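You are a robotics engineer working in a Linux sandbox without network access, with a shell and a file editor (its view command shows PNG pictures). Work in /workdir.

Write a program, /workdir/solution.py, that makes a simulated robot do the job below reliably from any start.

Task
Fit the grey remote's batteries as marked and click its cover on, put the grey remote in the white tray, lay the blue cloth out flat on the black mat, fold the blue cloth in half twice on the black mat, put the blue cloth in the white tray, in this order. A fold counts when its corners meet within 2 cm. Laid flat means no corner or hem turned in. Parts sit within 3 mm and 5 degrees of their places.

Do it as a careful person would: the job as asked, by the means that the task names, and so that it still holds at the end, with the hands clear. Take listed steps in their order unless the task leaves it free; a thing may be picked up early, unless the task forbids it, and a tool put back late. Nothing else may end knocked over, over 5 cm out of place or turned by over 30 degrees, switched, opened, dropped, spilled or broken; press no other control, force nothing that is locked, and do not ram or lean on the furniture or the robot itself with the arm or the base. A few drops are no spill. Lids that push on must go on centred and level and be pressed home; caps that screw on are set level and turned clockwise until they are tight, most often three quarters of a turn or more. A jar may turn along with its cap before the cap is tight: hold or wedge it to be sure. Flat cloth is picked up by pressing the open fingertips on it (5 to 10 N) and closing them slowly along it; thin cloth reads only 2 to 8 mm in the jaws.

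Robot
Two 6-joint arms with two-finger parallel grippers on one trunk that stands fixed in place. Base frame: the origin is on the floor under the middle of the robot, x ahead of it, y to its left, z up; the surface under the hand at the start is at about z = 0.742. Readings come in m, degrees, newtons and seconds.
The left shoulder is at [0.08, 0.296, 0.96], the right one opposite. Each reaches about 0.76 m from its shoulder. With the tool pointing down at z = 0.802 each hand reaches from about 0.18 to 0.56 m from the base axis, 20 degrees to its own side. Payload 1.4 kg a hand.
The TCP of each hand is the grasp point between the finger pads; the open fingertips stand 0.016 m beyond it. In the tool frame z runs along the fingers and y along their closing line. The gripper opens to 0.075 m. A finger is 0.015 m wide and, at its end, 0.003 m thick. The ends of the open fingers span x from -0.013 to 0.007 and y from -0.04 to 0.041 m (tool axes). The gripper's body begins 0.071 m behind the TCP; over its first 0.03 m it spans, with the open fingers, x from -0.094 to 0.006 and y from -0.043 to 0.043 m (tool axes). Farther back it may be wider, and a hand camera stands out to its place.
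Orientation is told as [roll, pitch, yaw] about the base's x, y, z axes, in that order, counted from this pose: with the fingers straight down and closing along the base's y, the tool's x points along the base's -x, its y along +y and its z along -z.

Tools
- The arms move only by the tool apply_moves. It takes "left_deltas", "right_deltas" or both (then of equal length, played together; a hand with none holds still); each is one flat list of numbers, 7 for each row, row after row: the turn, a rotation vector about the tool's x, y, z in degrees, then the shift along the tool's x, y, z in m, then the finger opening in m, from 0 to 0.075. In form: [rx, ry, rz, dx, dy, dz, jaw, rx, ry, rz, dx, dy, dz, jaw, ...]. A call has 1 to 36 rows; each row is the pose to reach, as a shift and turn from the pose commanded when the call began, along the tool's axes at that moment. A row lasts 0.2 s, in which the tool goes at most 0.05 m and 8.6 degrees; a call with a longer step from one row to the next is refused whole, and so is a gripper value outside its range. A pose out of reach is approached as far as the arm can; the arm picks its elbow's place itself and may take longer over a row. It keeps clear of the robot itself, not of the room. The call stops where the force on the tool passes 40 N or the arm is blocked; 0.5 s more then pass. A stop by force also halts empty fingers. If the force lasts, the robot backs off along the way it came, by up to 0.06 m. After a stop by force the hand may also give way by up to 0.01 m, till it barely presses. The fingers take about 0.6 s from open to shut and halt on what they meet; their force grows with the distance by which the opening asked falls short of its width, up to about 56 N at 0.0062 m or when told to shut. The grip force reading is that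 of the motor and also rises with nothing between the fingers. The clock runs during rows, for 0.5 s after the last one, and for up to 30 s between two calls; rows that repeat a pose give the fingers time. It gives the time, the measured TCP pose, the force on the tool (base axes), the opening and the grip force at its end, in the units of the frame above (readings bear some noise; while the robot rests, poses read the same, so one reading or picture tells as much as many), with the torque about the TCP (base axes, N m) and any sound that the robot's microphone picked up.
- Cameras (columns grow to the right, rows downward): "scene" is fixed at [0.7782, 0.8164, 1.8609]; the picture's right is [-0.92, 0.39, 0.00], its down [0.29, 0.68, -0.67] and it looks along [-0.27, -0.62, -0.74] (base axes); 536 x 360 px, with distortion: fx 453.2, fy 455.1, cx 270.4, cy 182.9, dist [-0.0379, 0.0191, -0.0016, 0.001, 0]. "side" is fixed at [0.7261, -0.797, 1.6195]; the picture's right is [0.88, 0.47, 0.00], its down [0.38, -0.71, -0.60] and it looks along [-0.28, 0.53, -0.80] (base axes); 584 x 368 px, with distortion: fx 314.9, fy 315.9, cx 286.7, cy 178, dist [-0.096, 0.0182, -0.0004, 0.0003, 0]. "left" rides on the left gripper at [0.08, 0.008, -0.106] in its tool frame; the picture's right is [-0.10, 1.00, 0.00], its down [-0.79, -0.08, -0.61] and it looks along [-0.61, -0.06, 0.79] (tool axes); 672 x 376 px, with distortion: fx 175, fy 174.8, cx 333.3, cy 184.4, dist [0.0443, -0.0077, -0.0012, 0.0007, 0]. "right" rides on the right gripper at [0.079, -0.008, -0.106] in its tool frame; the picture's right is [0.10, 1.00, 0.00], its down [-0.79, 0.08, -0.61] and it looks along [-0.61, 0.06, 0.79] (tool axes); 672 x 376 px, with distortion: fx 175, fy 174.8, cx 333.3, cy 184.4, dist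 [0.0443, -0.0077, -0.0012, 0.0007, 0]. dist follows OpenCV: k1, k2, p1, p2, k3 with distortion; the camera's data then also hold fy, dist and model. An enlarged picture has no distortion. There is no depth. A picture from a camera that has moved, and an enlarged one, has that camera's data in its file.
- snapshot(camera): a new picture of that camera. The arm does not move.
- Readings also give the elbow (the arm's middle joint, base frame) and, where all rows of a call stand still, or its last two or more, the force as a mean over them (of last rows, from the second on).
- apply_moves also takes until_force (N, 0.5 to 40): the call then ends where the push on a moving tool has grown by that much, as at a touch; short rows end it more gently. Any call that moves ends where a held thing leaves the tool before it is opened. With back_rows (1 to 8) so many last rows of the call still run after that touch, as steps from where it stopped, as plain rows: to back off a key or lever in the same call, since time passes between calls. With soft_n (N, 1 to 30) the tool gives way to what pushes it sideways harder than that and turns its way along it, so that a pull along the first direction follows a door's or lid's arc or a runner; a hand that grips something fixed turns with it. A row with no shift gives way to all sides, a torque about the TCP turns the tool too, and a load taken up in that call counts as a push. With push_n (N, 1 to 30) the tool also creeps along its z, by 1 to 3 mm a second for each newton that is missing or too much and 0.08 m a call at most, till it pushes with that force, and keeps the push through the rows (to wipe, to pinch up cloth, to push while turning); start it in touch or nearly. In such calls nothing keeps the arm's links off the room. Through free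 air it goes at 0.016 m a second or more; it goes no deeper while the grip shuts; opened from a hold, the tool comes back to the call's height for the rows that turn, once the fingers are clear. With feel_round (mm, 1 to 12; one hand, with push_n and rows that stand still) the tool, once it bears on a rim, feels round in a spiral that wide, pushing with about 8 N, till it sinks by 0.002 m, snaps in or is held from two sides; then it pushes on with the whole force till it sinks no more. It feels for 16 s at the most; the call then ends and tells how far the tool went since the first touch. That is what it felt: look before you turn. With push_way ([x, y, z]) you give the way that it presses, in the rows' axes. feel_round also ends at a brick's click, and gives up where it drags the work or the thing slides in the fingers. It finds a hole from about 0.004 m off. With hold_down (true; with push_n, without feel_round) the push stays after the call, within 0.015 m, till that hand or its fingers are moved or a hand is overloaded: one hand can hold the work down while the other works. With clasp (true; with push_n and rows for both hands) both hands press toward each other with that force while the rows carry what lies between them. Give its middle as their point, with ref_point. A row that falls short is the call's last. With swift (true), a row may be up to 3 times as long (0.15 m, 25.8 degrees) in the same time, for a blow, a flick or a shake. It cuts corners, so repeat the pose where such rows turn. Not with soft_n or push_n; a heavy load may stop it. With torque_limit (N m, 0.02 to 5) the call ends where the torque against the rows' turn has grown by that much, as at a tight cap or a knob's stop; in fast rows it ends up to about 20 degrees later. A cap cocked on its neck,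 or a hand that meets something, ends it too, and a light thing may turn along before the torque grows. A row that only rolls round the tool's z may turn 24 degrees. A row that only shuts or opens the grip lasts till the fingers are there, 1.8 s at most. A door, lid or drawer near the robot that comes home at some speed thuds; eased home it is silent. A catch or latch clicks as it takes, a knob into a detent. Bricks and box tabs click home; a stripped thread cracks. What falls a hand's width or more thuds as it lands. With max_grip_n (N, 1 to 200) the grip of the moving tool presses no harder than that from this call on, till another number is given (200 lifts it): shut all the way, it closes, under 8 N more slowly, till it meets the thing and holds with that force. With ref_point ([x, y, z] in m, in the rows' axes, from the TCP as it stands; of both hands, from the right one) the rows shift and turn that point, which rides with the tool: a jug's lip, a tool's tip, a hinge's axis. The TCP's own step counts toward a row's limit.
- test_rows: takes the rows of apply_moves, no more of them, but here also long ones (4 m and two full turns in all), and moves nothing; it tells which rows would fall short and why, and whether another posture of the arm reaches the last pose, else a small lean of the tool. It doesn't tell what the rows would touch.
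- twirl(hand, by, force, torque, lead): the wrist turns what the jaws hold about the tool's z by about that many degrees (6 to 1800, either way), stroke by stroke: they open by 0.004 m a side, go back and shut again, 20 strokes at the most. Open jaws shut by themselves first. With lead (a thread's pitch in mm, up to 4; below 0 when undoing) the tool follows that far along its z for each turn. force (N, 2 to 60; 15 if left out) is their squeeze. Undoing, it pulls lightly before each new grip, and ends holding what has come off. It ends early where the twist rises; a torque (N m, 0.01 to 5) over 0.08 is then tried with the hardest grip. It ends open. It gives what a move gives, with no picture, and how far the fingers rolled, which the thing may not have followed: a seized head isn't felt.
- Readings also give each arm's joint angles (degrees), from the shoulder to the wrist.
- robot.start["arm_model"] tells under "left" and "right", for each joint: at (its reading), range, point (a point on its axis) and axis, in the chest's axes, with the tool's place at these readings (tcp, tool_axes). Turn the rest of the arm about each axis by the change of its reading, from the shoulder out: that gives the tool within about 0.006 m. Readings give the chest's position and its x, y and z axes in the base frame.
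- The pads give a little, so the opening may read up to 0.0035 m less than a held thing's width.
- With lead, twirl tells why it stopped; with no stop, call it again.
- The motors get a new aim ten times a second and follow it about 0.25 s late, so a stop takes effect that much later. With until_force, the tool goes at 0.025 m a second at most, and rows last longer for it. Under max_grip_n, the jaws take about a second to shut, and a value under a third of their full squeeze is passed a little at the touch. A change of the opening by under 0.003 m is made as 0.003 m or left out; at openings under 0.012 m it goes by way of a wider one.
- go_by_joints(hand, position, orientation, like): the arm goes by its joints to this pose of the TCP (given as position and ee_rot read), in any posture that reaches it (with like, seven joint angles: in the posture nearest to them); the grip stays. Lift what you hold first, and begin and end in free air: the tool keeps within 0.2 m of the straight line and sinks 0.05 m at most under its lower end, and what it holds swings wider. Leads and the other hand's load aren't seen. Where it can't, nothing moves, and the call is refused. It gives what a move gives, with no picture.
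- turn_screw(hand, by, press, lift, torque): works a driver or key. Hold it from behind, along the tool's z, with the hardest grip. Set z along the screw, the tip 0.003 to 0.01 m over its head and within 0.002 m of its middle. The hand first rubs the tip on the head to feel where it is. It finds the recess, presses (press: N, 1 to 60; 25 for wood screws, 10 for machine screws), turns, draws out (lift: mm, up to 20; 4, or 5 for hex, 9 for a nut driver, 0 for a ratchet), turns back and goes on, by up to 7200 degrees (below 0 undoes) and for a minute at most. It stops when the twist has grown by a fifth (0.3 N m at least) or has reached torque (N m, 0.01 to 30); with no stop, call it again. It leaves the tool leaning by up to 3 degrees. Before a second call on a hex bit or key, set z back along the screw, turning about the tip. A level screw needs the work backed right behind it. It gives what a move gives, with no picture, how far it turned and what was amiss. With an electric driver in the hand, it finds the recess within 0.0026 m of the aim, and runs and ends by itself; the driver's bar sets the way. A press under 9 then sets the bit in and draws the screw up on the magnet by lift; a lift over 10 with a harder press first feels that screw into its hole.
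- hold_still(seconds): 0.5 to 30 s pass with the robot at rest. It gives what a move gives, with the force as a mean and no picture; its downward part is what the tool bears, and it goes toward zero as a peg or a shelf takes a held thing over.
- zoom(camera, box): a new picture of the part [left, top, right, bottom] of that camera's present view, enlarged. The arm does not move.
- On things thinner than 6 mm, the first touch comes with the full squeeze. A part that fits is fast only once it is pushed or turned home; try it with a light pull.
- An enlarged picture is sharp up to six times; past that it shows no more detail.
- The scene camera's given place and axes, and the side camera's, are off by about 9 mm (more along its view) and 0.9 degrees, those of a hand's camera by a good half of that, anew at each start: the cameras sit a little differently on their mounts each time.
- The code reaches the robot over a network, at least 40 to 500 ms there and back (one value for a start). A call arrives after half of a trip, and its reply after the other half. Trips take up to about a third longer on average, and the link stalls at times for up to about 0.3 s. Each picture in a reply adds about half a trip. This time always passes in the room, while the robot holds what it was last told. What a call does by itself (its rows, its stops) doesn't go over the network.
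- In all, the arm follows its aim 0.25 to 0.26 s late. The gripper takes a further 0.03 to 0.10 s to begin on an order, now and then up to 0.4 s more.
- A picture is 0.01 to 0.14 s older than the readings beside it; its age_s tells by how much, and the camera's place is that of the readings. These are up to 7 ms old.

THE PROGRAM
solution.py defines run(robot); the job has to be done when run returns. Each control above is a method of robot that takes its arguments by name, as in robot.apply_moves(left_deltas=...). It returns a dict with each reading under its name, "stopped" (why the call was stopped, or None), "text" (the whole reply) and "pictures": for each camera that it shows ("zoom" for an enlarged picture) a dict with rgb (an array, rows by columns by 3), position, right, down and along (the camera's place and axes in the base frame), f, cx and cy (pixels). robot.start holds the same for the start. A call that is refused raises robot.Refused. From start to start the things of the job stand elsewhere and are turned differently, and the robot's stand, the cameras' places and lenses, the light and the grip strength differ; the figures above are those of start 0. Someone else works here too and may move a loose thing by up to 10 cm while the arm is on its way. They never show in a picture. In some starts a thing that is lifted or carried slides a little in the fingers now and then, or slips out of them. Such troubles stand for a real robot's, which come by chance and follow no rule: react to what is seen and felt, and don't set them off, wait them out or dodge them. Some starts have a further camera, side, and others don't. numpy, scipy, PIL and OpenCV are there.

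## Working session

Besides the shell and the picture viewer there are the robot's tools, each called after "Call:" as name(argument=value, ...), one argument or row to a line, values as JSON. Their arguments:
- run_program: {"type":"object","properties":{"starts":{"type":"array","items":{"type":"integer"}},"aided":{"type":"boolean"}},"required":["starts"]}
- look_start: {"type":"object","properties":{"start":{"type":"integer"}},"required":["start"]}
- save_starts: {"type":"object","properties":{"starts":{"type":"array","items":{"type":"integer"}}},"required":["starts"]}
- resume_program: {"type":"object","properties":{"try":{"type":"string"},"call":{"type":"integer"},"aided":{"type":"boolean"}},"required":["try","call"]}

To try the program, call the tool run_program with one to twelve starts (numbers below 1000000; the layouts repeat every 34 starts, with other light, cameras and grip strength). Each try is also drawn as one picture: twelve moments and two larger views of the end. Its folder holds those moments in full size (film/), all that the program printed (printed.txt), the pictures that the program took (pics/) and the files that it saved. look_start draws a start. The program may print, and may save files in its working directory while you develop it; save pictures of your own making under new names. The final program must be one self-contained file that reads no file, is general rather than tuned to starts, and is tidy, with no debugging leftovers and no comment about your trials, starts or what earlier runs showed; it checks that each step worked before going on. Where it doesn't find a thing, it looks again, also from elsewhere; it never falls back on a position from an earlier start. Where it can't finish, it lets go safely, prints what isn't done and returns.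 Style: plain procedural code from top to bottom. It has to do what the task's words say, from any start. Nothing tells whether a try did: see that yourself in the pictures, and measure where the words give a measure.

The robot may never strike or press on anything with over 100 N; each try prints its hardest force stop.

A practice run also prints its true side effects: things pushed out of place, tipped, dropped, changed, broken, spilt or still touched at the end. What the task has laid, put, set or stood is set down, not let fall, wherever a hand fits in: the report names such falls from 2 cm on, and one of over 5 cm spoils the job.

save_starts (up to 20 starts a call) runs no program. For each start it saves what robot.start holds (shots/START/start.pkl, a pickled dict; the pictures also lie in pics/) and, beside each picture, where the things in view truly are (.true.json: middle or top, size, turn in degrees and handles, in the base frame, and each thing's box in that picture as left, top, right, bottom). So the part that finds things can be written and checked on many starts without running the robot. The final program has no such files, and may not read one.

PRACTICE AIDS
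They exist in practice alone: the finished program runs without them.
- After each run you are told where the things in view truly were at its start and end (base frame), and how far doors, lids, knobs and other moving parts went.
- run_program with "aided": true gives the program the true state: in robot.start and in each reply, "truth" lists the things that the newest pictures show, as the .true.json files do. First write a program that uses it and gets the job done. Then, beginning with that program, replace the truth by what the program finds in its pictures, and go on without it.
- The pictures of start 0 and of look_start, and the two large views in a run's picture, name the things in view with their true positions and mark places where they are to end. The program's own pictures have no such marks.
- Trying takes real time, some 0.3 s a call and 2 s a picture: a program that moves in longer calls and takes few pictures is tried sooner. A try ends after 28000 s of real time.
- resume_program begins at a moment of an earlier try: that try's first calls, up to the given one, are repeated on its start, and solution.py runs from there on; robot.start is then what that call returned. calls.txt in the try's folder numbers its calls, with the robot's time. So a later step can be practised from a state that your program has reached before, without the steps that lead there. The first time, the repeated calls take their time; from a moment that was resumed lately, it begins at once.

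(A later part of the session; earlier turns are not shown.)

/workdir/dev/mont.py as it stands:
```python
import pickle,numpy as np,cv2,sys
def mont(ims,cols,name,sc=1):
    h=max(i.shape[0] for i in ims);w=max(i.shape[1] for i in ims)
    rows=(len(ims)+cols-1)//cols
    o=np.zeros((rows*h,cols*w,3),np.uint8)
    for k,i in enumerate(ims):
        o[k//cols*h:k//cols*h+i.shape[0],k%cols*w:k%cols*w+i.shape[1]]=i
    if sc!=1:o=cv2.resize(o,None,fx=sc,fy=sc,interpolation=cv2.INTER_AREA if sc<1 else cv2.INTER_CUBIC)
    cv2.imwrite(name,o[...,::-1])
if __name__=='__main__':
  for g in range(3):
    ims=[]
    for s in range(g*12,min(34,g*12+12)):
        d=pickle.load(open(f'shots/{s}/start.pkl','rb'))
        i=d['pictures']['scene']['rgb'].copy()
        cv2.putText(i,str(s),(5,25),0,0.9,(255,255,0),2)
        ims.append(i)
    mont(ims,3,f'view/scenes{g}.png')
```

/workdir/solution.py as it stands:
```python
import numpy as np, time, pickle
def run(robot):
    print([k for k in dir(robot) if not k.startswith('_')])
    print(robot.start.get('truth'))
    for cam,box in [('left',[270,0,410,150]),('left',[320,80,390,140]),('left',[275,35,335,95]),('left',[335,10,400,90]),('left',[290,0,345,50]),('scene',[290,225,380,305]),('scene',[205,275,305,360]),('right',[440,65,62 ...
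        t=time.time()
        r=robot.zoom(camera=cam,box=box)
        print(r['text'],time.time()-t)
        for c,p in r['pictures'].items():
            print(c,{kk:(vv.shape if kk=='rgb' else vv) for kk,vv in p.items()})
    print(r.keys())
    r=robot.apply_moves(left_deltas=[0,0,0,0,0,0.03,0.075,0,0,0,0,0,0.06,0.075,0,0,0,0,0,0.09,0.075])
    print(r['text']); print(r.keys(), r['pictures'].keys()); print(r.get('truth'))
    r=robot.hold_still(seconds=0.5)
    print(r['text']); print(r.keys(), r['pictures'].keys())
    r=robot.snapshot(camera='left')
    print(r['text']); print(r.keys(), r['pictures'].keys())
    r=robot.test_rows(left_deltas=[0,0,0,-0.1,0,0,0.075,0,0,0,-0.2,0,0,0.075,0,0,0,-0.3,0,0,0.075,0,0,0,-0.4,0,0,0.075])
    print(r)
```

```bash
cd /workdir; ls -R runs/004_start0; cat runs/004_start0/calls.txt; cut -c1-600 runs/004_start0/printed.txt | head -90
```

```text
runs/004_start0:
calls.txt
film
film.png
pics
printed.txt
solution.py

runs/004_start0/film:
00_0s.png
01_0s.png
02_0s.png
03_6s.png
04_6s.png
05_6s.png
06_6s.png
07_6s.png
08_6s.png
09_6s.png
10_6s.png
11_6s.png

runs/004_start0/pics:
000_left.json
000_left.png
000_right.json
000_right.png
000_scene.json
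000_scene.png
000_side.json
000_side.png
001_zoom.json
001_zoom.png
002_zoom.json
002_zoom.png
003_zoom.json
003_zoom.png
004_zoom.json
004_zoom.png
005_zoom.json
005_zoom.png
006_zoom.json
006_zoom.png
007_zoom.json
007_zoom.png
008_zoom.json
008_zoom.png
009_zoom.json
009_zoom.png
013_left.json
013_left.png
1 0.1 s zoom
2 0.5 s zoom
3 0.8 s zoom
4 1.3 s zoom
5 1.6 s zoom
6 2.0 s zoom
7 2.4 s zoom
8 2.7 s zoom
9 3.0 s zoom
10 4.5 s apply_moves
11 5.7 s hold_still
12 6.0 s snapshot
13 6.3 s test_rows
['Refused', 'start']
[{'name': 'grey remote', 'centre': [0.394, 0.238, 0.751], 'size': [0.17, 0.048, 0.022], 'yaw': -89.0, 'tilt': 0, 'foot_top_z': [0.74, 0.762]}, {'name': 'red battery', 'centre': [0.274, 0.236, 0.747], 'size': [0.05, 0.014, 0.015], 'yaw': -140.0, 'tilt': 0, 'foot_top_z': [0.74, 0.754]}, {'name': 'red battery', 'centre': [0.474, 0.276, 0.747], 'size': [0.05, 0.014, 0.015], 'yaw': 5.0, 'tilt': 0, 'foot_top_z': [0.74, 0.754]}, {'name': 'battery cover', 'centre': [0.322, 0.209, 0.746], 'size': [0.061, 0.048, 0.012], 'yaw': -93.0, 'tilt': 0, 'foot_top_z': [0.74, 0.751]}, {'name': 'white tray', 'top':
2.64 times; it has an f, cx and cy of its own 0.6494579315185547
zoom {'position': array([0.2896, 0.2366, 1.0648]), 'right': array([0.1027, 0.9947, 0.0078]), 'down': array([ 0.7847, -0.0859,  0.6139]), 'along': array([ 0.6113, -0.0569, -0.7894]), 'f': 461.2, 'cx': 318.9, 'cy': 467.2, 'age_s': 0.04, 'rgb': (378, 672, 3)}
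6.42 times; it has an f, cx and cy of its own 0.5757491588592529
zoom {'position': array([0.2896, 0.2366, 1.0648]), 'right': array([0.1027, 0.9947, 0.0079]), 'down': array([ 0.7847, -0.0859,  0.614 ]), 'along': array([ 0.6114, -0.0569, -0.7894]), 'f': 1124.1, 'cx': 197.8, 'cy': 660.3, 'age_s': 0.035, 'rgb': (378, 672, 3)}
6.60 times; it has an f, cx and cy of its own 0.5349123477935791
zoom {'position': array([0.2896, 0.2366, 1.0648]), 'right': array([0.1027, 0.9947, 0.0079]), 'down': array([ 0.7847, -0.0859,  0.614 ]), 'along': array([ 0.6114, -0.0569, -0.7894]), 'f': 1155.3, 'cx': 520.0, 'cy': 958.9, 'age_s': 0.019, 'rgb': (378, 672, 3)}
4.99 times; it has an f, cx and cy of its own 0.56278395652771
zoom {'position': array([0.2896, 0.2366, 1.0648]), 'right': array([0.1027, 0.9947, 0.0079]), 'down': array([ 0.7847, -0.0859,  0.614 ]), 'along': array([ 0.6114, -0.0569, -0.7894]), 'f': 874.0, 'cx': 168.9, 'cy': 840.3, 'age_s': 0.026, 'rgb': (378, 672, 3)}
8.16 times; it has an f, cx and cy of its own 0.5153360366821289
zoom {'position': array([0.2896, 0.2366, 1.0648]), 'right': array([0.1027, 0.9947, 0.0079]), 'down': array([ 0.7847, -0.0859,  0.614 ]), 'along': array([ 0.6114, -0.0569, -0.7894]), 'f': 1428.7, 'cx': 462.2, 'cy': 1447.5, 'age_s': 0.021, 'rgb': (378, 672, 3)}
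4.45 times; it has an f, cx and cy of its own 0.5069246292114258
zoom {'position': array([0.7782, 0.8164, 1.8609]), 'right': array([-0.9195,  0.3931,  0.    ]), 'down': array([ 0.2902,  0.6787, -0.6747]), 'along': array([-0.2652, -0.6204, -0.7381]), 'f': 2015.8, 'cx': -20.6, 'cy': -186.8, 'age_s': 0.072, 'rgb': (357, 536, 3)}
4.16 times; it has an f, cx and cy of its own 0.42405009269714355
zoom {'position': array([0.7782, 0.8164, 1.8609]), 'right': array([-0.9195,  0.3931,  0.    ]), 'down': array([ 0.2902,  0.6787, -0.6747]), 'along': array([-0.2652, -0.6204, -0.7381]), 'f': 1884.5, 'cx': 332.9, 'cy': -382.4, 'age_s': 0.089, 'rgb': (357, 536, 3)}
2.59 times; it has an f, cx and cy of its own 0.5655660629272461
zoom {'position': array([ 0.2358, -0.1128,  1.0646]), 'right': array([-0.1142,  0.9935,  0.0011]), 'down': array([0.7855, 0.0896, 0.6123]), 'along': array([ 0.6083,  0.0708, -0.7906]), 'f': 453.2, 'cx': -146.5, 'cy': 299.3, 'age_s': 0.032, 'rgb': (378, 672, 3)}
4.36 times; it has an f, cx and cy of its own 0.6729137897491455
zoom {'position': array([ 0.7261, -0.797 ,  1.6195]), 'right': array([0.881 , 0.4732, 0.    ]), 'down': array([ 0.3794, -0.7064, -0.5976]), 'along': array([-0.2828,  0.5264, -0.8018]), 'f': 1373.6, 'cx': -36.4, 'cy': 509.9, 'age_s': 0.092, 'rgb': (372, 584, 3)}
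dict_keys(['stopped', 'text', '4.36 times; it has an f, cx and cy of its own', 'truth', 'pictures'])
t: 4.5
left_position: [0.3671, 0.2302, 0.8741]
left_ee_rot: [0.6, 0.6, -0.2]
left_contact_force: [-0.5, 0.4, 1.3]
left_ft_torque: [0.01, 0.09, 0.02]
left_finger_gap: 0.075
left_finger_force: 0.0
left_joint angles: [11.5, 23.4, 0.0, 100.9, 56.4, 90.5, 11.3]
left_elbow: [0.1819, 0.2751, 1.2022]
right_position: [0.3154, -0.1036, 0.9589]
right_ee_rot: [0.1, -0.1, 1.0]
right_contact_force: [-0.4, 0.2, -0.4]
right_ft_torque: [-0.01, 0.01, -0.04]
right_finger_gap: 0.075
right_finger_force: 0.1
right_joint angles: [33.3, 19.0, 0.0, 87.1, 73.8, 90.0, 32.4]
right_elbow: [0.149, -0.242, 1.2101]
left joints allow a turn about the tool's z of: [130.0, -110.0]
chest position: [-0.0001, -0.0001, 0.96]
chest axes: [[1.0, 0.0, 0.0], [0.0, 1.0, 0.0], [0.0, 0.0, 1.0]]
dict_keys(['stopped', 'text', 't', 'left_position', 'left_ee_rot', 'left_contact_force', 'left_ft_torque', 'left_finger_gap', 'left_finger_force', 'left_joint angles', 'left_elbow', 'right_position', 'right_ee_rot', 'right_contact_force', 'right_ft_torque', 'right_finger_gap', 'right_finger_force', 'right_joint angles', 'right_elbow', "left joints allow a turn about the tool's z of", 'chest position', 'chest axes', 'truth', 'pictures']) dict_keys([])
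[{'name': 'grey remote', 'centre': [0.394, 0.238, 0.751], 'size': [0.17, 0.048, 0.022], 'yaw': -89.0, 'tilt': 0, 'foot_top_z': [0.74, 0.762]}, {'name': 'red battery', 'centre': [0.274, 0.236, 0.747], 'size': [0.05, 0.014, 0.015], 'yaw': -140.0, 'tilt': 0, 'foot_top_z': [0.74, 0.754]}, {'name': 'red battery', 'centre': [0.474, 0.276, 0.747], 'size': [0.05, 0.014, 0.015], 'yaw': 5.0, 'tilt': 0, 'foot_top_z': [0.74, 0.754]}, {'name': 'battery cover', 'centre': [0.322, 0.209, 0.746], 'size': [0.061, 0.048, 0.012], 'yaw': -93.0, 'tilt': 0, 'foot_top_z': [0.74, 0.751]}, {'name': 'white tray', 'top':
t: 5.7
left_position: [0.3726, 0.2291, 0.873]
left_ee_rot: [0.3, -0.7, -0.2]
left_contact_force: [0.5, 0.0, 1.7]
left_mean force: [0.07, -0.29, 0.99]
left_ft_torque: [0.01, 0.07, 0.05]
left_finger_gap: 0.075
left_finger_force: 0.0
left_joint angles: [11.5, 23.4, 0.0, 100.9, 55.1, 90.5, 11.3]
left_elbow: [0.1819, 0.2751, 1.2022]
right_position: [0.3154, -0.1036, 0.9589]
right_ee_rot: [0.1, -0.1, 1.0]
right_contact_force: [-0.3, -0.6, -0.1]
right_mean force: [-0.08, 0.15, 0.15]
right_ft_torque: [-0.01, 0.0, 0.03]
right_finger_gap: 0.075
right_finger_force: 0.0
right_joint angles: [33.3, 19.0, 0.0, 87.1, 73.8, 90.0, 32.4]
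right_elbow: [0.149, -0.242, 1.2101]
chest position: [-0.0001, -0.0001, 0.96]
chest axes: [[1.0, 0.0, 0.0], [0.0, 1.0, 0.0], [0.0, 0.0, 1.0]]
dict_keys(['stopped', 'text', 't', 'left_position', 'left_ee_rot', 'left_contact_force', 'left_mean force', 'left_ft_torque', 'left_finger_gap', 'left_finger_force', 'left_joint angles', 'left_elbow', 'right_position', 'right_ee_rot', 'right_contact_force', 'right_mean force', 'right_ft_torque', 'right_finger_gap', 'right_finger_force', 'right_joint angles', 'right_elbow', 'chest position', 'chest axes', 'truth', 'pictures']) dict_keys([])
taken
dict_keys(['stopped', 'text', 'taken', 'truth', 'pictures']) dict_keys(['left'])
{'stopped': None, 'text': 'left hand would fall short: row 2, 3, 4 (row 2: joint 4 at its end (1 is at the shoulder); short by 0.046 m and 0.0 degrees; no clear posture reaches the last pose from here)', 'left hand would fall short': 'row 2, 3, 4 (row 2: joint 4 at its end (1 is at the shoulder); short by 0.046 m and 0.0 degrees; no clear posture reaches the last pose from here)', 'truth': [{'name': 'grey remote', 'centre': [0.394, 0.238, 0.751], 'size': [0.17, 0.048, 0.022], 'yaw': -89.0, 'tilt': 0, 'foot_top_z': [0.74, 0.762]}, {'name': 'red battery', 'centre': [0.274, 0.236, 0.747], 'size':
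```

```bash
cd /workdir; cat > dev/m.py <<'E'
import sys,cv2,numpy as np
sys.path.insert(0,'/workdir/dev')
from mont import mont
# usage: m.py out cols scale files...
out=sys.argv[1];cols=int(sys.argv[2]);sc=float(sys.argv[3])
ims=[]
for f in sys.argv[4:]:
    i=cv2.imread(f)[...,::-1].copy()
    cv2.putText(i,f.split('/')[-1][:-4],(5,18),0,0.55,(255,255,0),2)
    ims.append(i)
mont(ims,cols,'/workdir/view/'+out+'.png',sc)
E
python3 dev/m.py a 2 1 runs/004_start0/pics/00[1-7]_zoom.png runs/004_start0/pics/013_left.png
```

```text
(no output)
```

View /workdir/view/a.png

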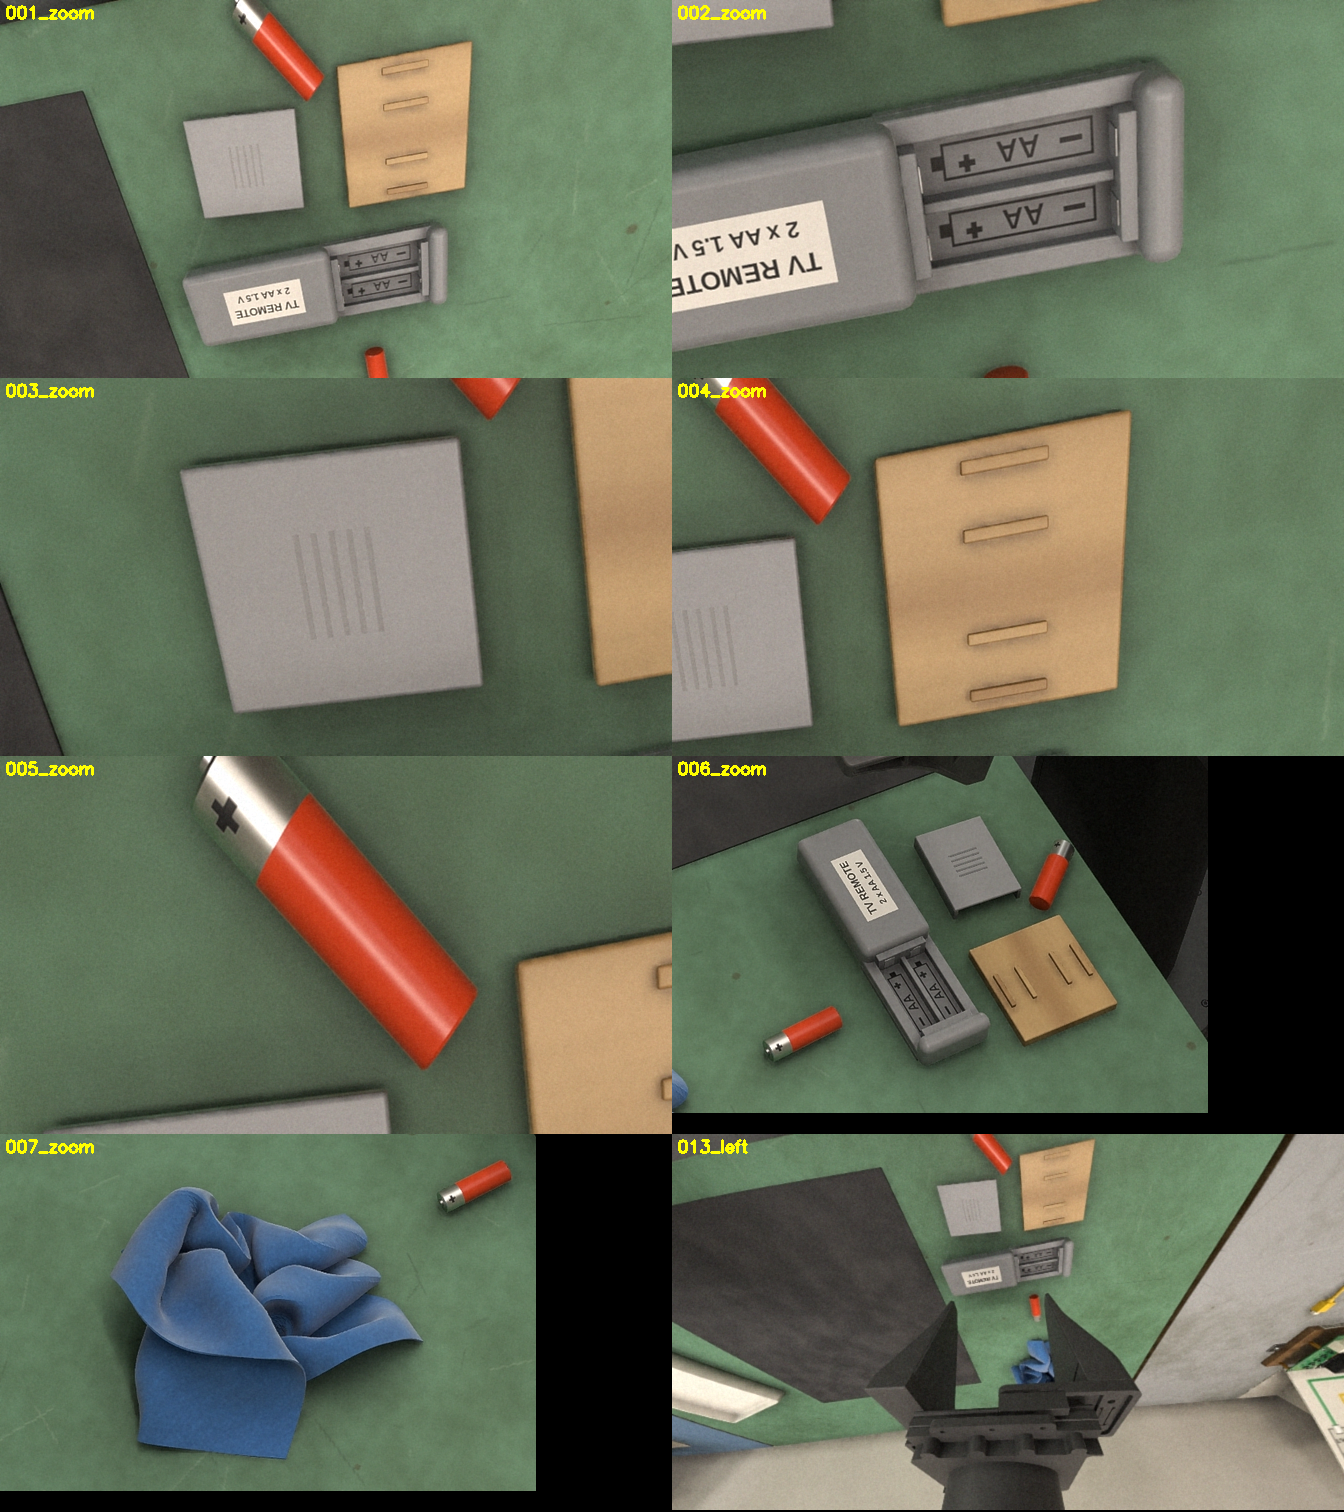

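```bash
cd /workdir; cat > dev/lib0.py <<'E'
import numpy as np, time, pickle, cv2, os
from scipy.spatial.transform import Rotation as Rot
np.set_printoptions(precision=4,suppress=True,linewidth=170)
R0=np.diag([-1.,1,-1])
G={}
def rot(roll=0,pitch=0,yaw=0): return Rot.from_euler('xyz',[roll,pitch,yaw],degrees=True).as_matrix()@R0
def rpy(R): return Rot.from_matrix(R@R0).as_euler('xyz',degrees=True)
def rv(v): return Rot.from_rotvec(v,degrees=True).as_matrix()
def tool(yaw=0,pitch=0,roll=0): return rot(roll,pitch,yaw)
def meas(h,r=None):
    r=r or G['r']; return np.array(r[h+'_position']),rot(*r[h+'_ee_rot'])
def init(robot):
    G['robot']=robot; G['r']=robot.start; G['log']=[]
    G['cmd']={h:meas(h) for h in ('left','right')}
    G['jaw']={h:0.075 for h in ('left','right')}
def rows_for(h,way,step=0.035,turn=7):
    p0,Ra=G['cmd'][h]; p,R=p0,Ra; out=[]; jaw=G['jaw'][h]
    for w in way:
        q=np.array(w[0],float) if w[0] is not None else p; S=w[1] if len(w)>1 and w[1] is not None else R
        j=w[2] if len(w)>2 and w[2] is not None else jaw
        d=Rot.from_matrix(R.T@S).as_rotvec(degrees=True)
        n=max(1,int(np.ceil(max(np.linalg.norm(q-p)/step,np.linalg.norm(d)/turn)-1e-9)))
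        if len(w)>3: n=max(n,w[3])
        for k in range(1,n+1): out.append((p+(q-p)*k/n,R@rv(d*k/n),jaw+(j-jaw)*k/n if len(w)>4 else j))
        p,R,jaw=q,S,j
    return out
def flat(h,rows):
    p0,Ra=G['cmd'][h]; o=[]
    for p,R,j in rows: o+=list(Rot.from_matrix(Ra.T@R).as_rotvec(degrees=True))+list(Ra.T@(p-p0))+[j]
    return [float(v) for v in o]
def play(rows,**kw):
    n=max(len(v) for v in rows.values())
    rows={h:v+[v[-1]]*(n-len(v)) for h,v in rows.items()}
    for a in range(0,n,36):
        r=G['robot'].apply_moves(**{h+'_deltas':flat(h,v[a:a+36]) for h,v in rows.items()},**kw)
        G['r']=r
        for h,v in rows.items():
            e=v[a:a+36][-1]; G['cmd'][h]=(e[0],e[1]); G['jaw'][h]=e[2]
        if r['stopped']:
            print('STOP',r['stopped'])
            for h in rows: G['cmd'][h]=meas(h)
            break
    return r
def move(h,*way,step=0.035,turn=7,**kw): return play({h:rows_for(h,way,step,turn)},**kw)
def show(h,tag=''):
    r=G['r'];p,R=meas(h);c,C=G['cmd'][h]
    print(tag,'t',r['t'],h,'p',p,'rpy',r[h+'_ee_rot'],'err mm',np.round((p-c)*1000,1),'deg',np.round(Rot.from_matrix(R@C.T).as_rotvec(degrees=True),1),'F',r[h+'_contact_force'],'gap',r[h+'_finger_gap'],r[h+'_finger_force'],'q',r[h+'_joint angles'])
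def extra(r=None):
    r=r or G['r']
    print('   >>',[l for l in r['text'].split('\n') if not l.startswith(('t:','left_','right_','chest','left joints','right joints'))])
def snap(c):
    r=G['robot'].snapshot(camera=c); G['last']=r; return r['pictures'][c]
def project(cam,P):
    P=np.atleast_2d(P)-cam['position']; x=P@cam['right'];y=P@cam['down'];z=P@cam['along'];x=x/z;y=y/z
    if cam.get('dist') is not None:
        k1,k2,p1,p2,k3=cam['dist'];r2=x*x+y*y;s=1+k1*r2+k2*r2*r2+k3*r2**3
        x,y=x*s+2*p1*x*y+p2*(r2+2*x*x),y*s+p1*(r2+2*y*y)+2*p2*x*y
    return np.c_[cam['f']*x+cam['cx'],cam.get('fy',cam['f'])*y+cam['cy']]
def zoom(c,box):
    r=G['robot'].zoom(camera=c,box=[int(v) for v in box]); G['last']=r; return r['pictures']['zoom']
def handcam(h):
    c0=G['robot'].start['pictures'][h] if h in G['robot'].start.get('pictures',{}) else G.setdefault('c0'+h,None)
    if 'mount'+h not in G:
        if c0 is None: c0=snap(h); p,R=meas(h)
        else: p,R=meas(h,G['robot'].start)
        G['mount'+h]=(c0,R.T@(c0['position']-p),R.T@np.array([c0['right'],c0['down'],c0['along']]).T)
    c0,t,M=G['mount'+h];p,R=meas(h);A=R@M
    return dict(c0,position=p+R@t,right=A[:,0],down=A[:,1],along=A[:,2])
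def zoom_at(c,P,half):
    cam=handcam(c) if c in('left','right') else G.setdefault('fix'+c,None) or snap(c)
    if c not in('left','right'): G['fix'+c]=cam
    u=project(cam,P)[0]; d=(np.array(P)-cam['position'])@cam['along']; H,W=cam['rgb'].shape[:2]
    hh=max(half/d*cam['f'],H/12); hw=hh*W/H
    u=np.clip(u,[hw,hh],[W-hw,H-hh])
    return zoom(c,[u[0]-hw,u[1]-hh,u[0]+hw,u[1]+hh])
def truth(name,r=None):
    return [t for t in (r or G['r']).get('truth',[]) if t['name']==name]
E
cat > dev/b.sh <<'E'
#!/bin/bash
cd /workdir; cat "$@" > solution.py; python3 -m py_compile solution.py
E
chmod +x dev/b.sh
cat > dev/e1.py <<'E'
def run(robot):
    print(os.getcwd(), os.path.exists('/workdir/dev/lib0.py'), os.cpu_count())
    init(robot); h='left'
    bay=np.array([0.393,0.283,0.752]); cov=np.array([0.322,0.209,0.746])
    handcam(h)
    for yaw,pitch,back,z in [(0,15,0.03,0.81),(0,-20,0.05,0.80),(90,0,0.02,0.80),(90,-30,0.04,0.79),(-90,0,0.02,0.80),(-90,-30,0.04,0.79)]:
        R=tool(yaw,pitch)
        d=np.array([np.cos(np.radians(yaw)),np.sin(np.radians(yaw)),0])
        p=bay-d*back*(1 if pitch<0 else -1); p[2]=z
        c=G['cmd'][h][0].copy(); c[2]=0.87
        move(h,(c,),(np.r_[p[:2],0.87],R),(p,R),(p,R,None,3)); show(h)
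        snap(h); zoom_at(h,bay,0.028); 
        if pitch<0: zoom_at(h,cov,0.03)
E
dev/b.sh dev/lib0.py dev/e1.py
```

```text
(no output)
```

Call:
run_program(
  starts=[0],
)

```text
start 0: the program ran to its end; ended at 31 s after 21 calls; force stops 0; side effects: none; picture: runs/005_start0/film.png
truly, at the start (base frame, m): grey remote middle [0.394, 0.238, 0.751], turned -89.0 degrees; red battery middle [0.274, 0.236, 0.747], turned -140.0 degrees; red battery middle [0.474, 0.276, 0.747], turned 5.0 degrees; battery cover middle [0.322, 0.209, 0.746], turned -93.0 degrees; white tray top [0.516, -0.465, 0.744], turned -70.0 degrees; blue cloth middle [0.645, 0.296, 0.763], its own corners [[0.549, 0.357, 0.741], [0.558, 0.257, 0.741], [0.701, 0.225, 0.746], [0.655, 0.39, 0.741]], 23% lying open; black mat top [0.486, -0.08, 0.742], turned -90.0 degrees; battery rest middle [0.319, 0.3, 0.745], turned -90.0 degrees
truly, at the end (base frame, m): grey remote middle [0.394, 0.238, 0.751], turned -89.0 degrees; red battery middle [0.274, 0.236, 0.747], turned -140.0 degrees; red battery middle [0.474, 0.276, 0.747], turned 5.0 degrees; battery cover middle [0.322, 0.209, 0.746], turned -93.0 degrees; white tray top [0.516, -0.465, 0.744], turned -70.0 degrees; blue cloth middle [0.645, 0.296, 0.763], its own corners [[0.549, 0.357, 0.741], [0.558, 0.257, 0.741], [0.701, 0.225, 0.746], [0.655, 0.39, 0.741]], 23% lying open; black mat top [0.486, -0.08, 0.742], turned -90.0 degrees; battery rest middle [0.319, 0.3, 0.745], turned -90.0 degrees
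/workdir/runs/005_start0 True 2
 t 2.9 left p [0.4247 0.2836 0.8179] rpy [0.6, 14.4, 0.4] err mm [1.7 0.6 7.9] deg [ 0.6 -0.6  0.2] F [-0.2, 0.5, 1.1] gap 0.075 0.1 q [2.2, 52.2, 0.0, 70.5, 71.7, 89.9, 2.6]
 t 6.7 left p [0.3438 0.2834 0.804 ] rpy [-0.3, -20.0, -0.3] err mm [0.8 0.4 4. ] deg [-0.3  0.  -0.4] F [-0.1, 0.1, 1.9] gap 0.075 0.2 q [3.3, 9.3, 0.0, 138.7, 12.1, 90.7, 2.8]
 t 12.7 left p [0.3934 0.3033 0.8071] rpy [-0.4, -0.5, 89.3] err mm [0.4 0.3 7.1] deg [ 0.5 -0.4 -0.7] F [-0.3, -0.2, 1.1] gap 0.075 0.1 q [-7.9, 25.4, 0.0, 115.0, 39.1, 90.4, 81.4]
 t 16.8 left p [0.3939 0.2397 0.7961] rpy [-0.2, -29.1, 89.6] err mm [ 0.9 -3.3  6.1] deg [-0.9 -0.2 -0.5] F [0.0, 0.0, 0.8] gap 0.075 0.0 q [17.1, 31.3, 0.0, 108.9, 48.7, 117.8, 108.9]
 t 25.4 left p [0.3919 0.2639 0.8055] rpy [0.4, 0.3, -89.8] err mm [-1.1  0.9  5.5] deg [ 0.3 -0.4  0.2] F [-1.0, -1.1, 0.7] gap 0.075 0.1 q [13.7, 26.5, 0.0, 113.9, 39.3, 90.4, -76.1]
 t 29.4 left p [0.394  0.3261 0.7947] rpy [0.4, -29.0, -89.8] err mm [1.  3.1 4.7] deg [ 1.  -0.3  0.4] F [0.3, -0.2, 0.9] gap 0.075 0.1 q [-11.6, 29.1, 0.0, 112.6, 44.1, 61.5, -102.8]
```

```bash
cd /workdir; ls runs/005_start0/pics | grep png; python3 dev/m.py a 3 0.9 $(ls runs/005_start0/pics/*.png | grep -v 000_)
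```

```text
000_left.png
000_right.png
000_scene.png
000_side.png
002_left.png
003_zoom.png
006_left.png
007_zoom.png
008_zoom.png
011_left.png
012_zoom.png
014_left.png
015_zoom.png
016_zoom.png
019_left.png
020_zoom.png
022_left.png
023_zoom.png
024_zoom.png
```

View /workdir/view/a.png

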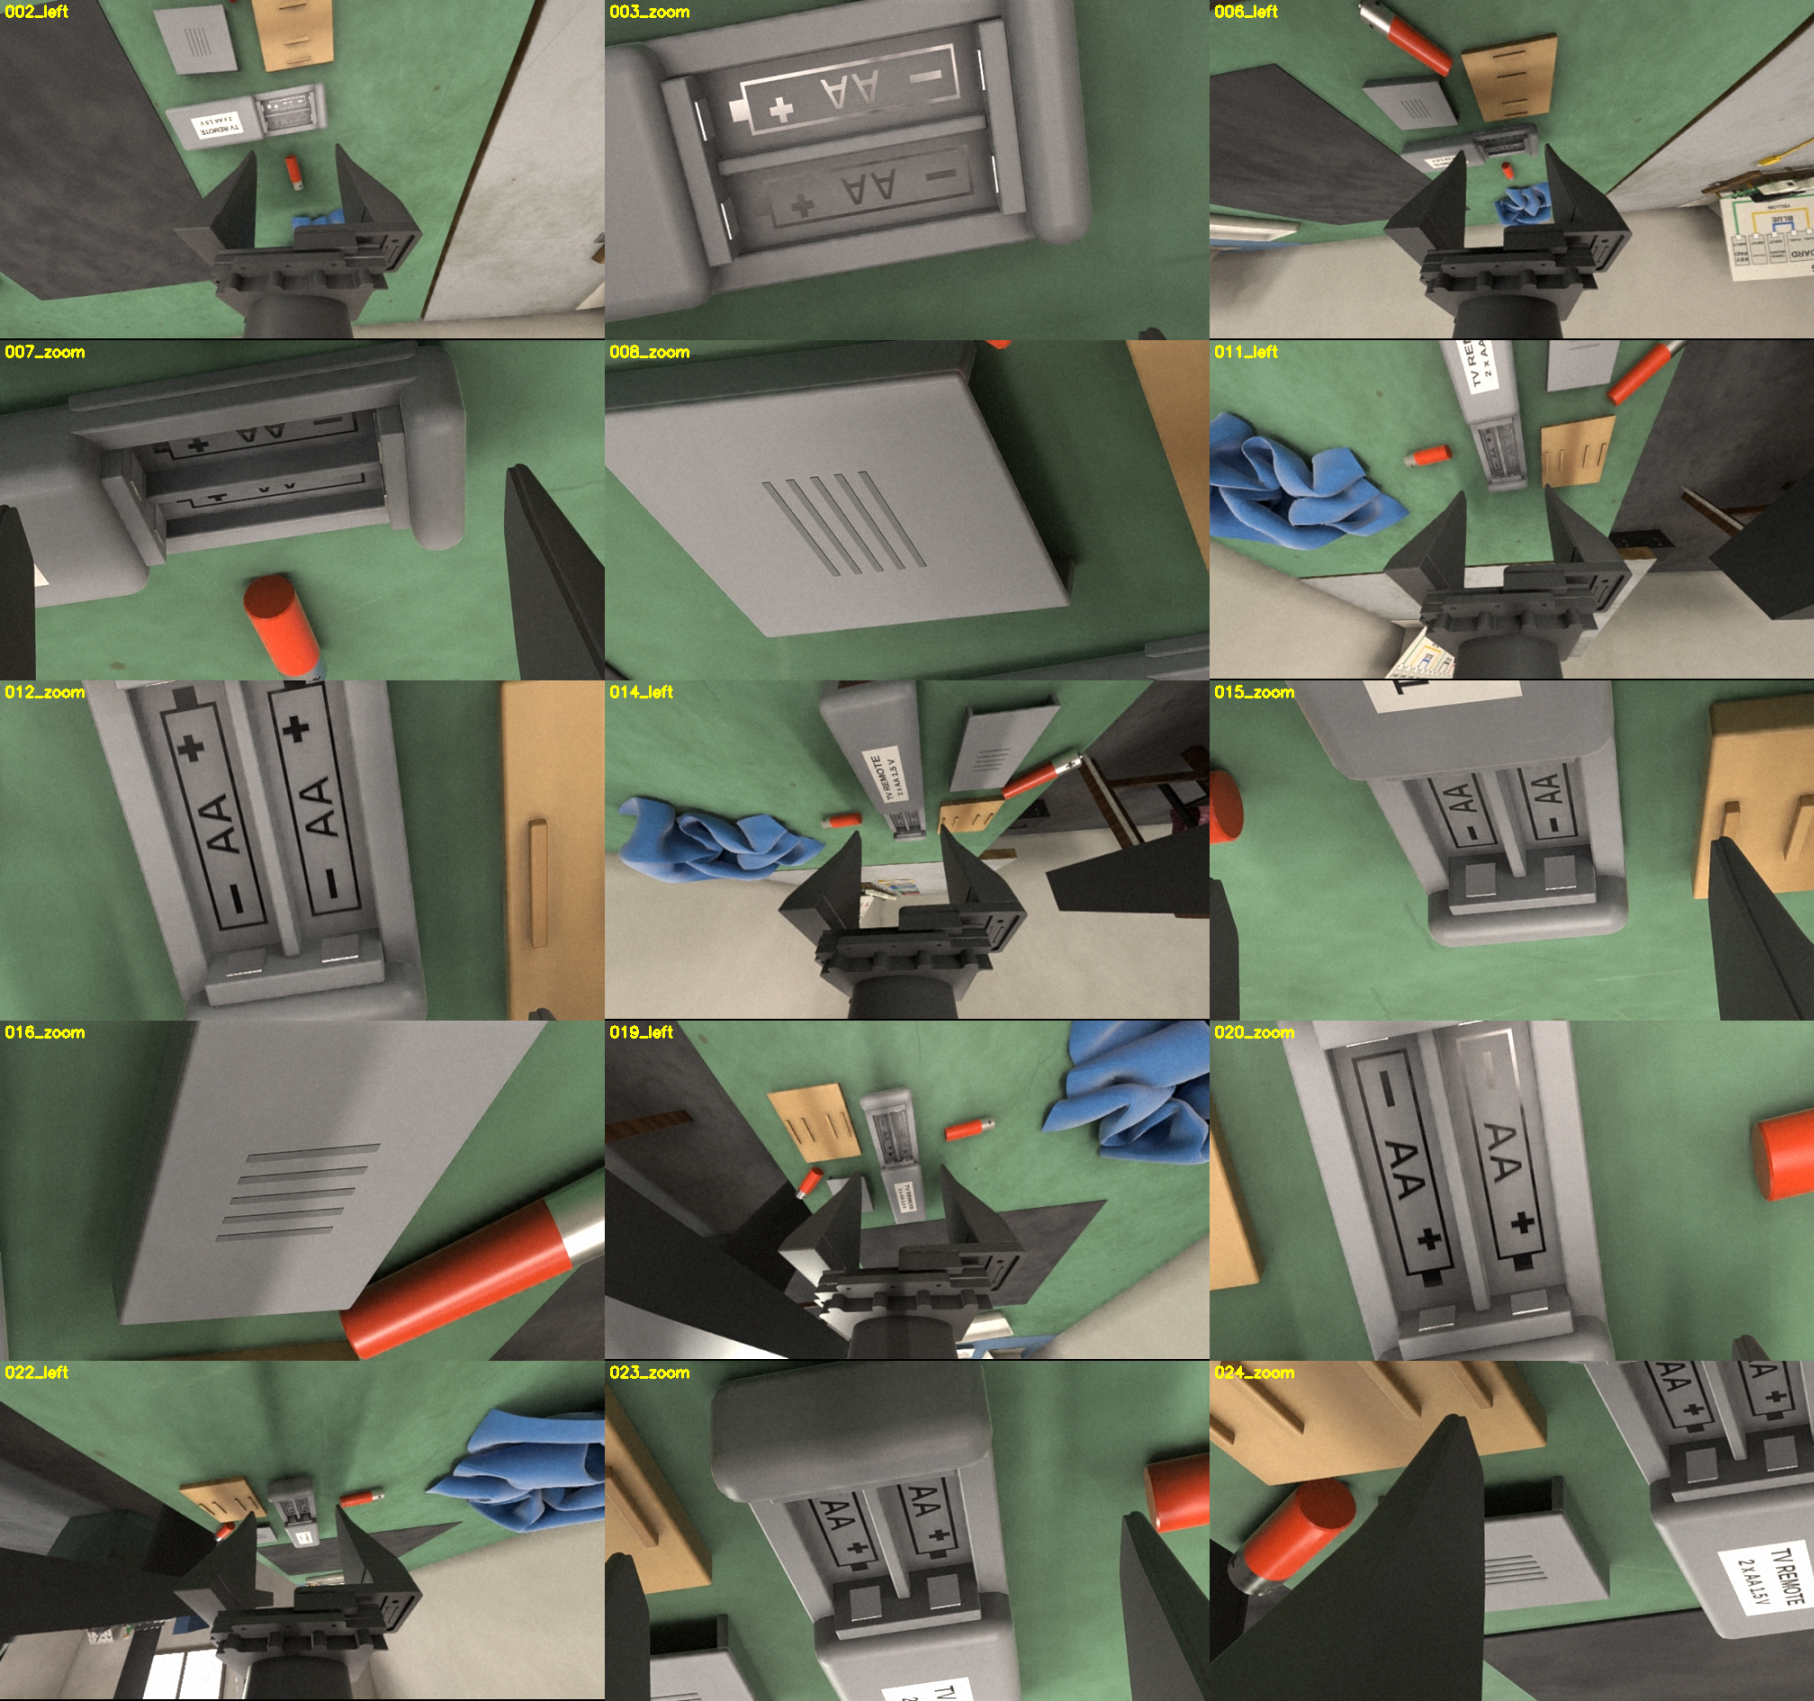

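```bash
cd /workdir; cat > dev/kin.py <<'E'
import numpy as np,pickle
from scipy.spatial.transform import Rotation as Rot
np.set_printoptions(precision=4,suppress=True,linewidth=170)
def zero(m):
    ax=np.array(m['axis'],float);pt=np.array(m['point'],float);tcp=np.array(m['tcp']);R=np.array(m['tool_axes']).T
    for i in range(6,-1,-1):
        if i==2: continue
        Q=Rot.from_rotvec(-ax[i]/np.linalg.norm(ax[i])*np.radians(m['at'][i])).as_matrix()
        ax[i+1:]=ax[i+1:]@Q.T; pt[i+1:]=(pt[i+1:]-pt[i])@Q.T+pt[i]; tcp=Q@(tcp-pt[i])+pt[i]; R=Q@R
    return ax,pt,tcp,R
for s in (0,7):
  d=pickle.load(open(f'shots/{s}/start.pkl','rb'))
  for h in('left','right'):
    ax,pt,tcp,R=zero(d['arm_model'][h]); print(s,h);print(np.c_[ax,pt]);print(tcp,R.ravel())
for s in range(0,34,3):
  d=pickle.load(open(f'shots/{s}/start.pkl','rb'))
  R=Rot.from_euler('xyz',d['left_ee_rot'],degrees=True).as_matrix()@np.diag([-1,1,-1]);c=d['pictures']['left']
  print(s,c['f'],c['cx'],c['cy'],c['dist'],R.T@(c['position']-d['left_position']),R.T@c['along'],R.T@c['right'],d['pictures']['scene']['f'],d['pictures']['side']['position'])
E
python3 dev/kin.py
```

```text
0 left
[[ 0.      0.     -1.      0.06    0.3    -0.0409]
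 [-0.      0.9999  0.      0.08    0.3     0.    ]
 [ 0.      0.      0.      0.08    0.3     0.    ]
 [-0.      0.9999  0.      0.08    0.3     0.264 ]
 [-0.      0.9999 -0.      0.02    0.2999  0.509 ]
 [-1.     -0.     -0.     -0.0195  0.3     0.583 ]
 [-0.0001  1.      0.0001  0.02    0.2647  0.583 ]]
[0.064  0.1337 0.583 ] [ 1.     -0.0001  0.0001  0.     -0.     -1.      0.0001  1.     -0.0001]
0 right
[[ 0.      0.      1.      0.06   -0.3    -0.0409]
 [ 0.      1.      0.      0.08   -0.3     0.    ]
 [ 0.      0.      0.      0.08   -0.3     0.    ]
 [ 0.      1.     -0.      0.08   -0.3     0.264 ]
 [ 0.      1.     -0.      0.02   -0.3     0.509 ]
 [ 1.     -0.     -0.0001 -0.0195 -0.3     0.583 ]
 [ 0.      1.      0.      0.0201 -0.2647  0.583 ]]
[ 0.0641 -0.1337  0.583 ] [ 1.     -0.0002  0.      0.0001  0.0001  1.     -0.0002 -1.      0.    ]
7 left
[[ 0.      0.     -1.      0.06    0.3    -0.0409]
 [ 0.0001  1.      0.      0.08    0.2999  0.    ]
 [ 0.      0.      0.      0.08    0.2999  0.    ]
 [ 0.0001  1.      0.      0.0801  0.3     0.264 ]
 [ 0.0001  1.     -0.      0.02    0.2999  0.509 ]
 [-1.      0.0001 -0.     -0.0194  0.3     0.583 ]
 [ 0.0001  1.     -0.0001  0.02    0.2647  0.583 ]]
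[0.064  0.1337 0.583 ] [ 1.      0.0001 -0.0001 -0.0001  0.     -1.     -0.      1.      0.0001]
7 right
[[ 0.      0.      1.      0.06   -0.3    -0.0409]
 [ 0.      1.      0.      0.08   -0.3    -0.    ]
 [ 0.      0.      0.      0.08   -0.3    -0.    ]
 [ 0.      1.     -0.      0.08   -0.3     0.264 ]
 [ 0.      1.     -0.      0.0199 -0.3     0.509 ]
 [ 1.     -0.      0.0001 -0.0196 -0.3     0.583 ]
 [ 0.      1.      0.0001  0.02   -0.2647  0.583 ]]
[ 0.064  -0.1336  0.583 ] [ 1.      0.0001  0.     -0.      0.      1.      0.0001 -1.      0.0001]
0 175.0 333.3 184.4 [ 0.0443 -0.0077 -0.0012  0.0007  0.    ] [ 0.0807  0.0078 -0.1065] [-0.6086 -0.0597  0.7912] [-0.0981  0.9952 -0.0004] 453.2 [ 0.7261 -0.797   1.6195]
3 175.0 333.3 184.4 [ 0.0443 -0.0077 -0.0012  0.0007  0.    ] [ 0.0796  0.0069 -0.1067] [-0.6087 -0.0581  0.7913] [-0.0976  0.9953 -0.002 ] 423.2 [0.6839 0.5448 1.6588]
6 175.0 333.3 184.4 [ 0.0443 -0.0077 -0.0012  0.0007  0.    ] [ 0.0802  0.0075 -0.1067] [-0.6093 -0.0582  0.7909] [-0.0964  0.9954 -0.0011] 449.8 [0.6052 0.7417 1.4137]
9 175.0 333.3 184.4 [ 0.0443 -0.0077 -0.0012  0.0007  0.    ] [ 0.0791  0.0083 -0.1065] [-0.6087 -0.0587  0.7912] [-0.0968  0.9953 -0.0006] 350.8 [0.5634 0.9454 1.8399]
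12 175.0 333.3 184.4 [ 0.0443 -0.0077 -0.0012  0.0007  0.    ] [ 0.0798  0.0074 -0.1057] [-0.6081 -0.0587  0.7916] [-0.0974  0.9953 -0.0009] 436.8 [ 0.544  -1.5886  1.8329]
15 175.0 333.3 184.4 [ 0.0443 -0.0077 -0.0012  0.0007  0.    ] [ 0.0785  0.0068 -0.1054] [-0.6097 -0.0608  0.7904] [-0.0969  0.9953  0.0018] 321.4 [ 0.0316 -1.2401  1.5377]
18 175.0 333.3 184.4 [ 0.0443 -0.0077 -0.0012  0.0007  0.    ] [ 0.08    0.0068 -0.1062] [-0.6083 -0.0604  0.7913] [-0.0982  0.9952  0.0006] 319.0 [0.5589 0.6298 1.4405]
21 175.0 333.3 184.4 [ 0.0443 -0.0077 -0.0012  0.0007  0.    ] [ 0.0804  0.0088 -0.1053] [-0.6098 -0.0607  0.7903] [-0.0979  0.9952  0.0009] 329.5 [0.6297 1.0057 1.6097]
24 175.0 333.3 184.4 [ 0.0443 -0.0077 -0.0012  0.0007  0.    ] [ 0.0794  0.0071 -0.1068] [-0.6099 -0.0598  0.7903] [-0.0972  0.9953  0.0004] 327.9 [0.8204 0.7898 1.8506]
27 175.0 333.3 184.4 [ 0.0443 -0.0077 -0.0012  0.0007  0.    ] [ 0.0784  0.008  -0.1062] [-0.6097 -0.0608  0.7903] [-0.0977  0.9952  0.0012] 349.0 [ 0.7639 -0.5142  1.6262]
30 175.0 333.3 184.4 [ 0.0443 -0.0077 -0.0012  0.0007  0.    ] [ 0.0798  0.0085 -0.1066] [-0.6098 -0.0597  0.7903] [-0.0958  0.9954  0.0013] 314.1 [ 0.7867 -0.6457  1.6486]
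33 175.0 333.3 184.4 [ 0.0443 -0.0077 -0.0012  0.0007  0.    ] [ 0.0789  0.0077 -0.1061] [-0.6105 -0.0582  0.7898] [-0.0967  0.9953 -0.0015] 281.0 [0.8608 0.477  1.7255]
```

```bash
cd /workdir; cat >> dev/lib0.py <<'E'
BASE={'left':np.array([0.06,0.3,0.96]),'right':np.array([0.06,-0.3,0.96])}
SIDE={'left':1,'right':-1}
LO=np.array([-148,-88,2,-88,2,-118.]);HI=np.array([173,118,175,88,178,118.])
def Rx(a): c,s=np.cos(a),np.sin(a); return np.array([[1,0,0],[0,c,-s],[0,s,c]])
def Ry(a): c,s=np.cos(a),np.sin(a); return np.array([[c,0,s],[0,1,0],[-s,0,c]])
def Rz(a): c,s=np.cos(a),np.sin(a); return np.array([[c,-s,0],[s,c,0],[0,0,1]])
def fk(h,q,full=False):
    s=SIDE[h];q=np.radians(q);pts=[BASE[h]];ax=[np.array([0,0,-s*1.])]
    R=Rz(-s*q[0]);p=BASE[h]+R@[0.02,0,0];pts.append(p);ax.append(R[:,1])
    R=R@Ry(q[1]);p=p+R@[0,0,0.264];pts.append(p);ax.append(R[:,1])
    R=R@Ry(q[2]);p=p+R@[-0.06,0,0.245];pts.append(p);ax.append(R[:,1])
    R=R@Ry(q[3]);p=p+R@[0,0,0.074];pts.append(p);ax.append(-s*R[:,0])
    R=R@Rx(-s*q[4]);pts.append(p);ax.append(R[:,1])
    R=R@Ry(q[5])@Rx(s*np.pi/2);p=p+R@[0.044,0,0.1663]
    return (p,R,np.array(pts),np.array(ax)) if full else (p,R)
def ik(h,p,R):
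    s=SIDE[h];W=p-R@[0.044,0,0.1663]-BASE[h];th=np.arctan2(W[1],W[0]);A=Rz(-th);W=A@W;T=A@R
    phi=np.arctan2(T[0,2],T[2,2])%(2*np.pi);q5=np.arccos(np.clip(-s*T[1,2],-1,1))
    x=W[0]-0.02-0.074*np.sin(phi);z=W[2]-0.074*np.cos(phi);L1,L2=0.264,np.hypot(0.06,0.245)
    c=(x*x+z*z-L1*L1-L2*L2)/(2*L1*L2)
    if abs(c)>1: return None
    e=np.arccos(c);q2=np.arctan2(x,z)-np.arctan2(L2*np.sin(e),L1+L2*np.cos(e));q3=e+np.arctan2(0.06,0.245)
    M=(Ry(phi)@Rx(-s*q5)).T@T@Rx(-s*np.pi/2)
    return np.degrees([-s*th,q2,q3,phi-q2-q3,q5,np.arctan2(M[0,2],M[0,0])])
def margin(h,p,R):
    q=ik(h,np.array(p,float),R)
    if q is None: return -99
    return min((q-LO).min(),(HI-q).min(),q[2]-20)
def joints(h,r=None): return np.delete((r or G['r'])[h+'_joint angles'],2)
E
cat > dev/t.py <<'E'
exec(open('dev/lib0.py').read())
for s in (0,8,20):
  d=pickle.load(open(f'shots/{s}/start.pkl','rb'))
  for h in('left','right'):
    q=joints(h,d);p,R=fk(h,q);print(q,p,d[h+'_position'],rpy(R),d[h+'_ee_rot'],ik(h,*meas(h,d)))
E
python3 dev/t.py
cat > dev/e2.py <<'E'
def run(robot):
    init(robot); rng=np.random.default_rng(1)
    mat=np.array(truth('black mat',robot.start)[0]['top']); out=[]
    park={'left':np.array([0.25,0.5,1.0]),'right':np.array([0.25,-0.5,1.0])}
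    for h,o in(('left','right'),('right','left')):
        s=SIDE[h]
        move(o,(np.r_[G['cmd'][o][0][:2],1.0],),(park[o],tool(-s*45)))
        n=0;yaws=np.linspace(-110,70,22)*s
        for yaw in yaws:
            for _ in range(500):
                p=np.array([rng.uniform(0.25,0.6),rng.uniform(mat[1]-0.15,mat[1]+0.22) if s>0 else rng.uniform(mat[1]-0.22,mat[1]+0.15),rng.uniform(0.87,1.0)])
                R=Rz(np.radians(yaw))@rot(rng.uniform(-20,20),rng.uniform(-25,25),0)
                if margin(h,p,R)<6: continue
                c=p+R@[0.08,0,-0.106];v=mat-c;v/=np.linalg.norm(v)
                if v@R@[-0.45,0,0.89]>0.9: break
            else: continue
            move(h,(p,R),(p,R,None,3)); show(h)
            pic=snap(h); out.append((h,{k:v for k,v in G['r'].items() if k!='pictures'},pic,G['cmd'][h]))
    pickle.dump((mat,out,{c:snap(c) for c in('scene','side')}),open('cal.pkl','wb'))
E
dev/b.sh dev/lib0.py dev/e2.py
```

```text
[11.6 19.7 86.3 73.9 90.5 11.2] [0.3704 0.229  0.9582] [0.3706, 0.2289, 0.9585] [ 0.4711 -0.1952 -0.4004] [0.4, -0.2, -0.3] [11.572  19.7353 86.1942 73.9526 90.4314 11.2723]
[33.3 19.  87.1 73.8 90.  32.4] [ 0.3156 -0.1039  0.959 ] [0.3155, -0.1038, 0.9589] [ 0.0536 -0.0844  0.9   ] [0.1, -0.1, 0.9] [33.3071 18.9685 87.1526 73.7409 89.9692 32.407 ]
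[-40.4   3.5  92.   83.9  90.2 -39.8] [0.2351 0.4868 1.0192] [0.2352, 0.4864, 1.0194] [ 0.5377 -0.3329  0.5995] [0.5, -0.4, 0.5] [-40.3616   3.4231  92.026   83.9234  90.1274 -39.8606]
[44.3 17.1 89.8 73.  90.6 43.6] [ 0.2676 -0.0574  0.9579] [0.2674, -0.0578, 0.9578] [-0.3655 -0.4862  0.701 ] [-0.4, -0.5, 0.7] [44.2982 17.012  89.9248 72.977  90.6345 43.5994]
[13.   9.1 94.  76.8 89.3 12.7] [0.3219 0.2275 0.9833] [0.322, 0.2273, 0.9832] [-0.7049  0.0563 -0.301 ] [-0.7, 0.0, -0.4] [13.0581  9.0912 94.0327 76.7227 89.317  12.659 ]
[43.  14.2 83.7 81.9 89.5 42.1] [ 0.2611 -0.0701  1.0015] [0.261, -0.0701, 1.0015] [0.5051 0.1868 0.9017] [0.5, 0.2, 0.9] [43.0157 14.1928 83.7208 81.8994 89.495  42.1174]
```

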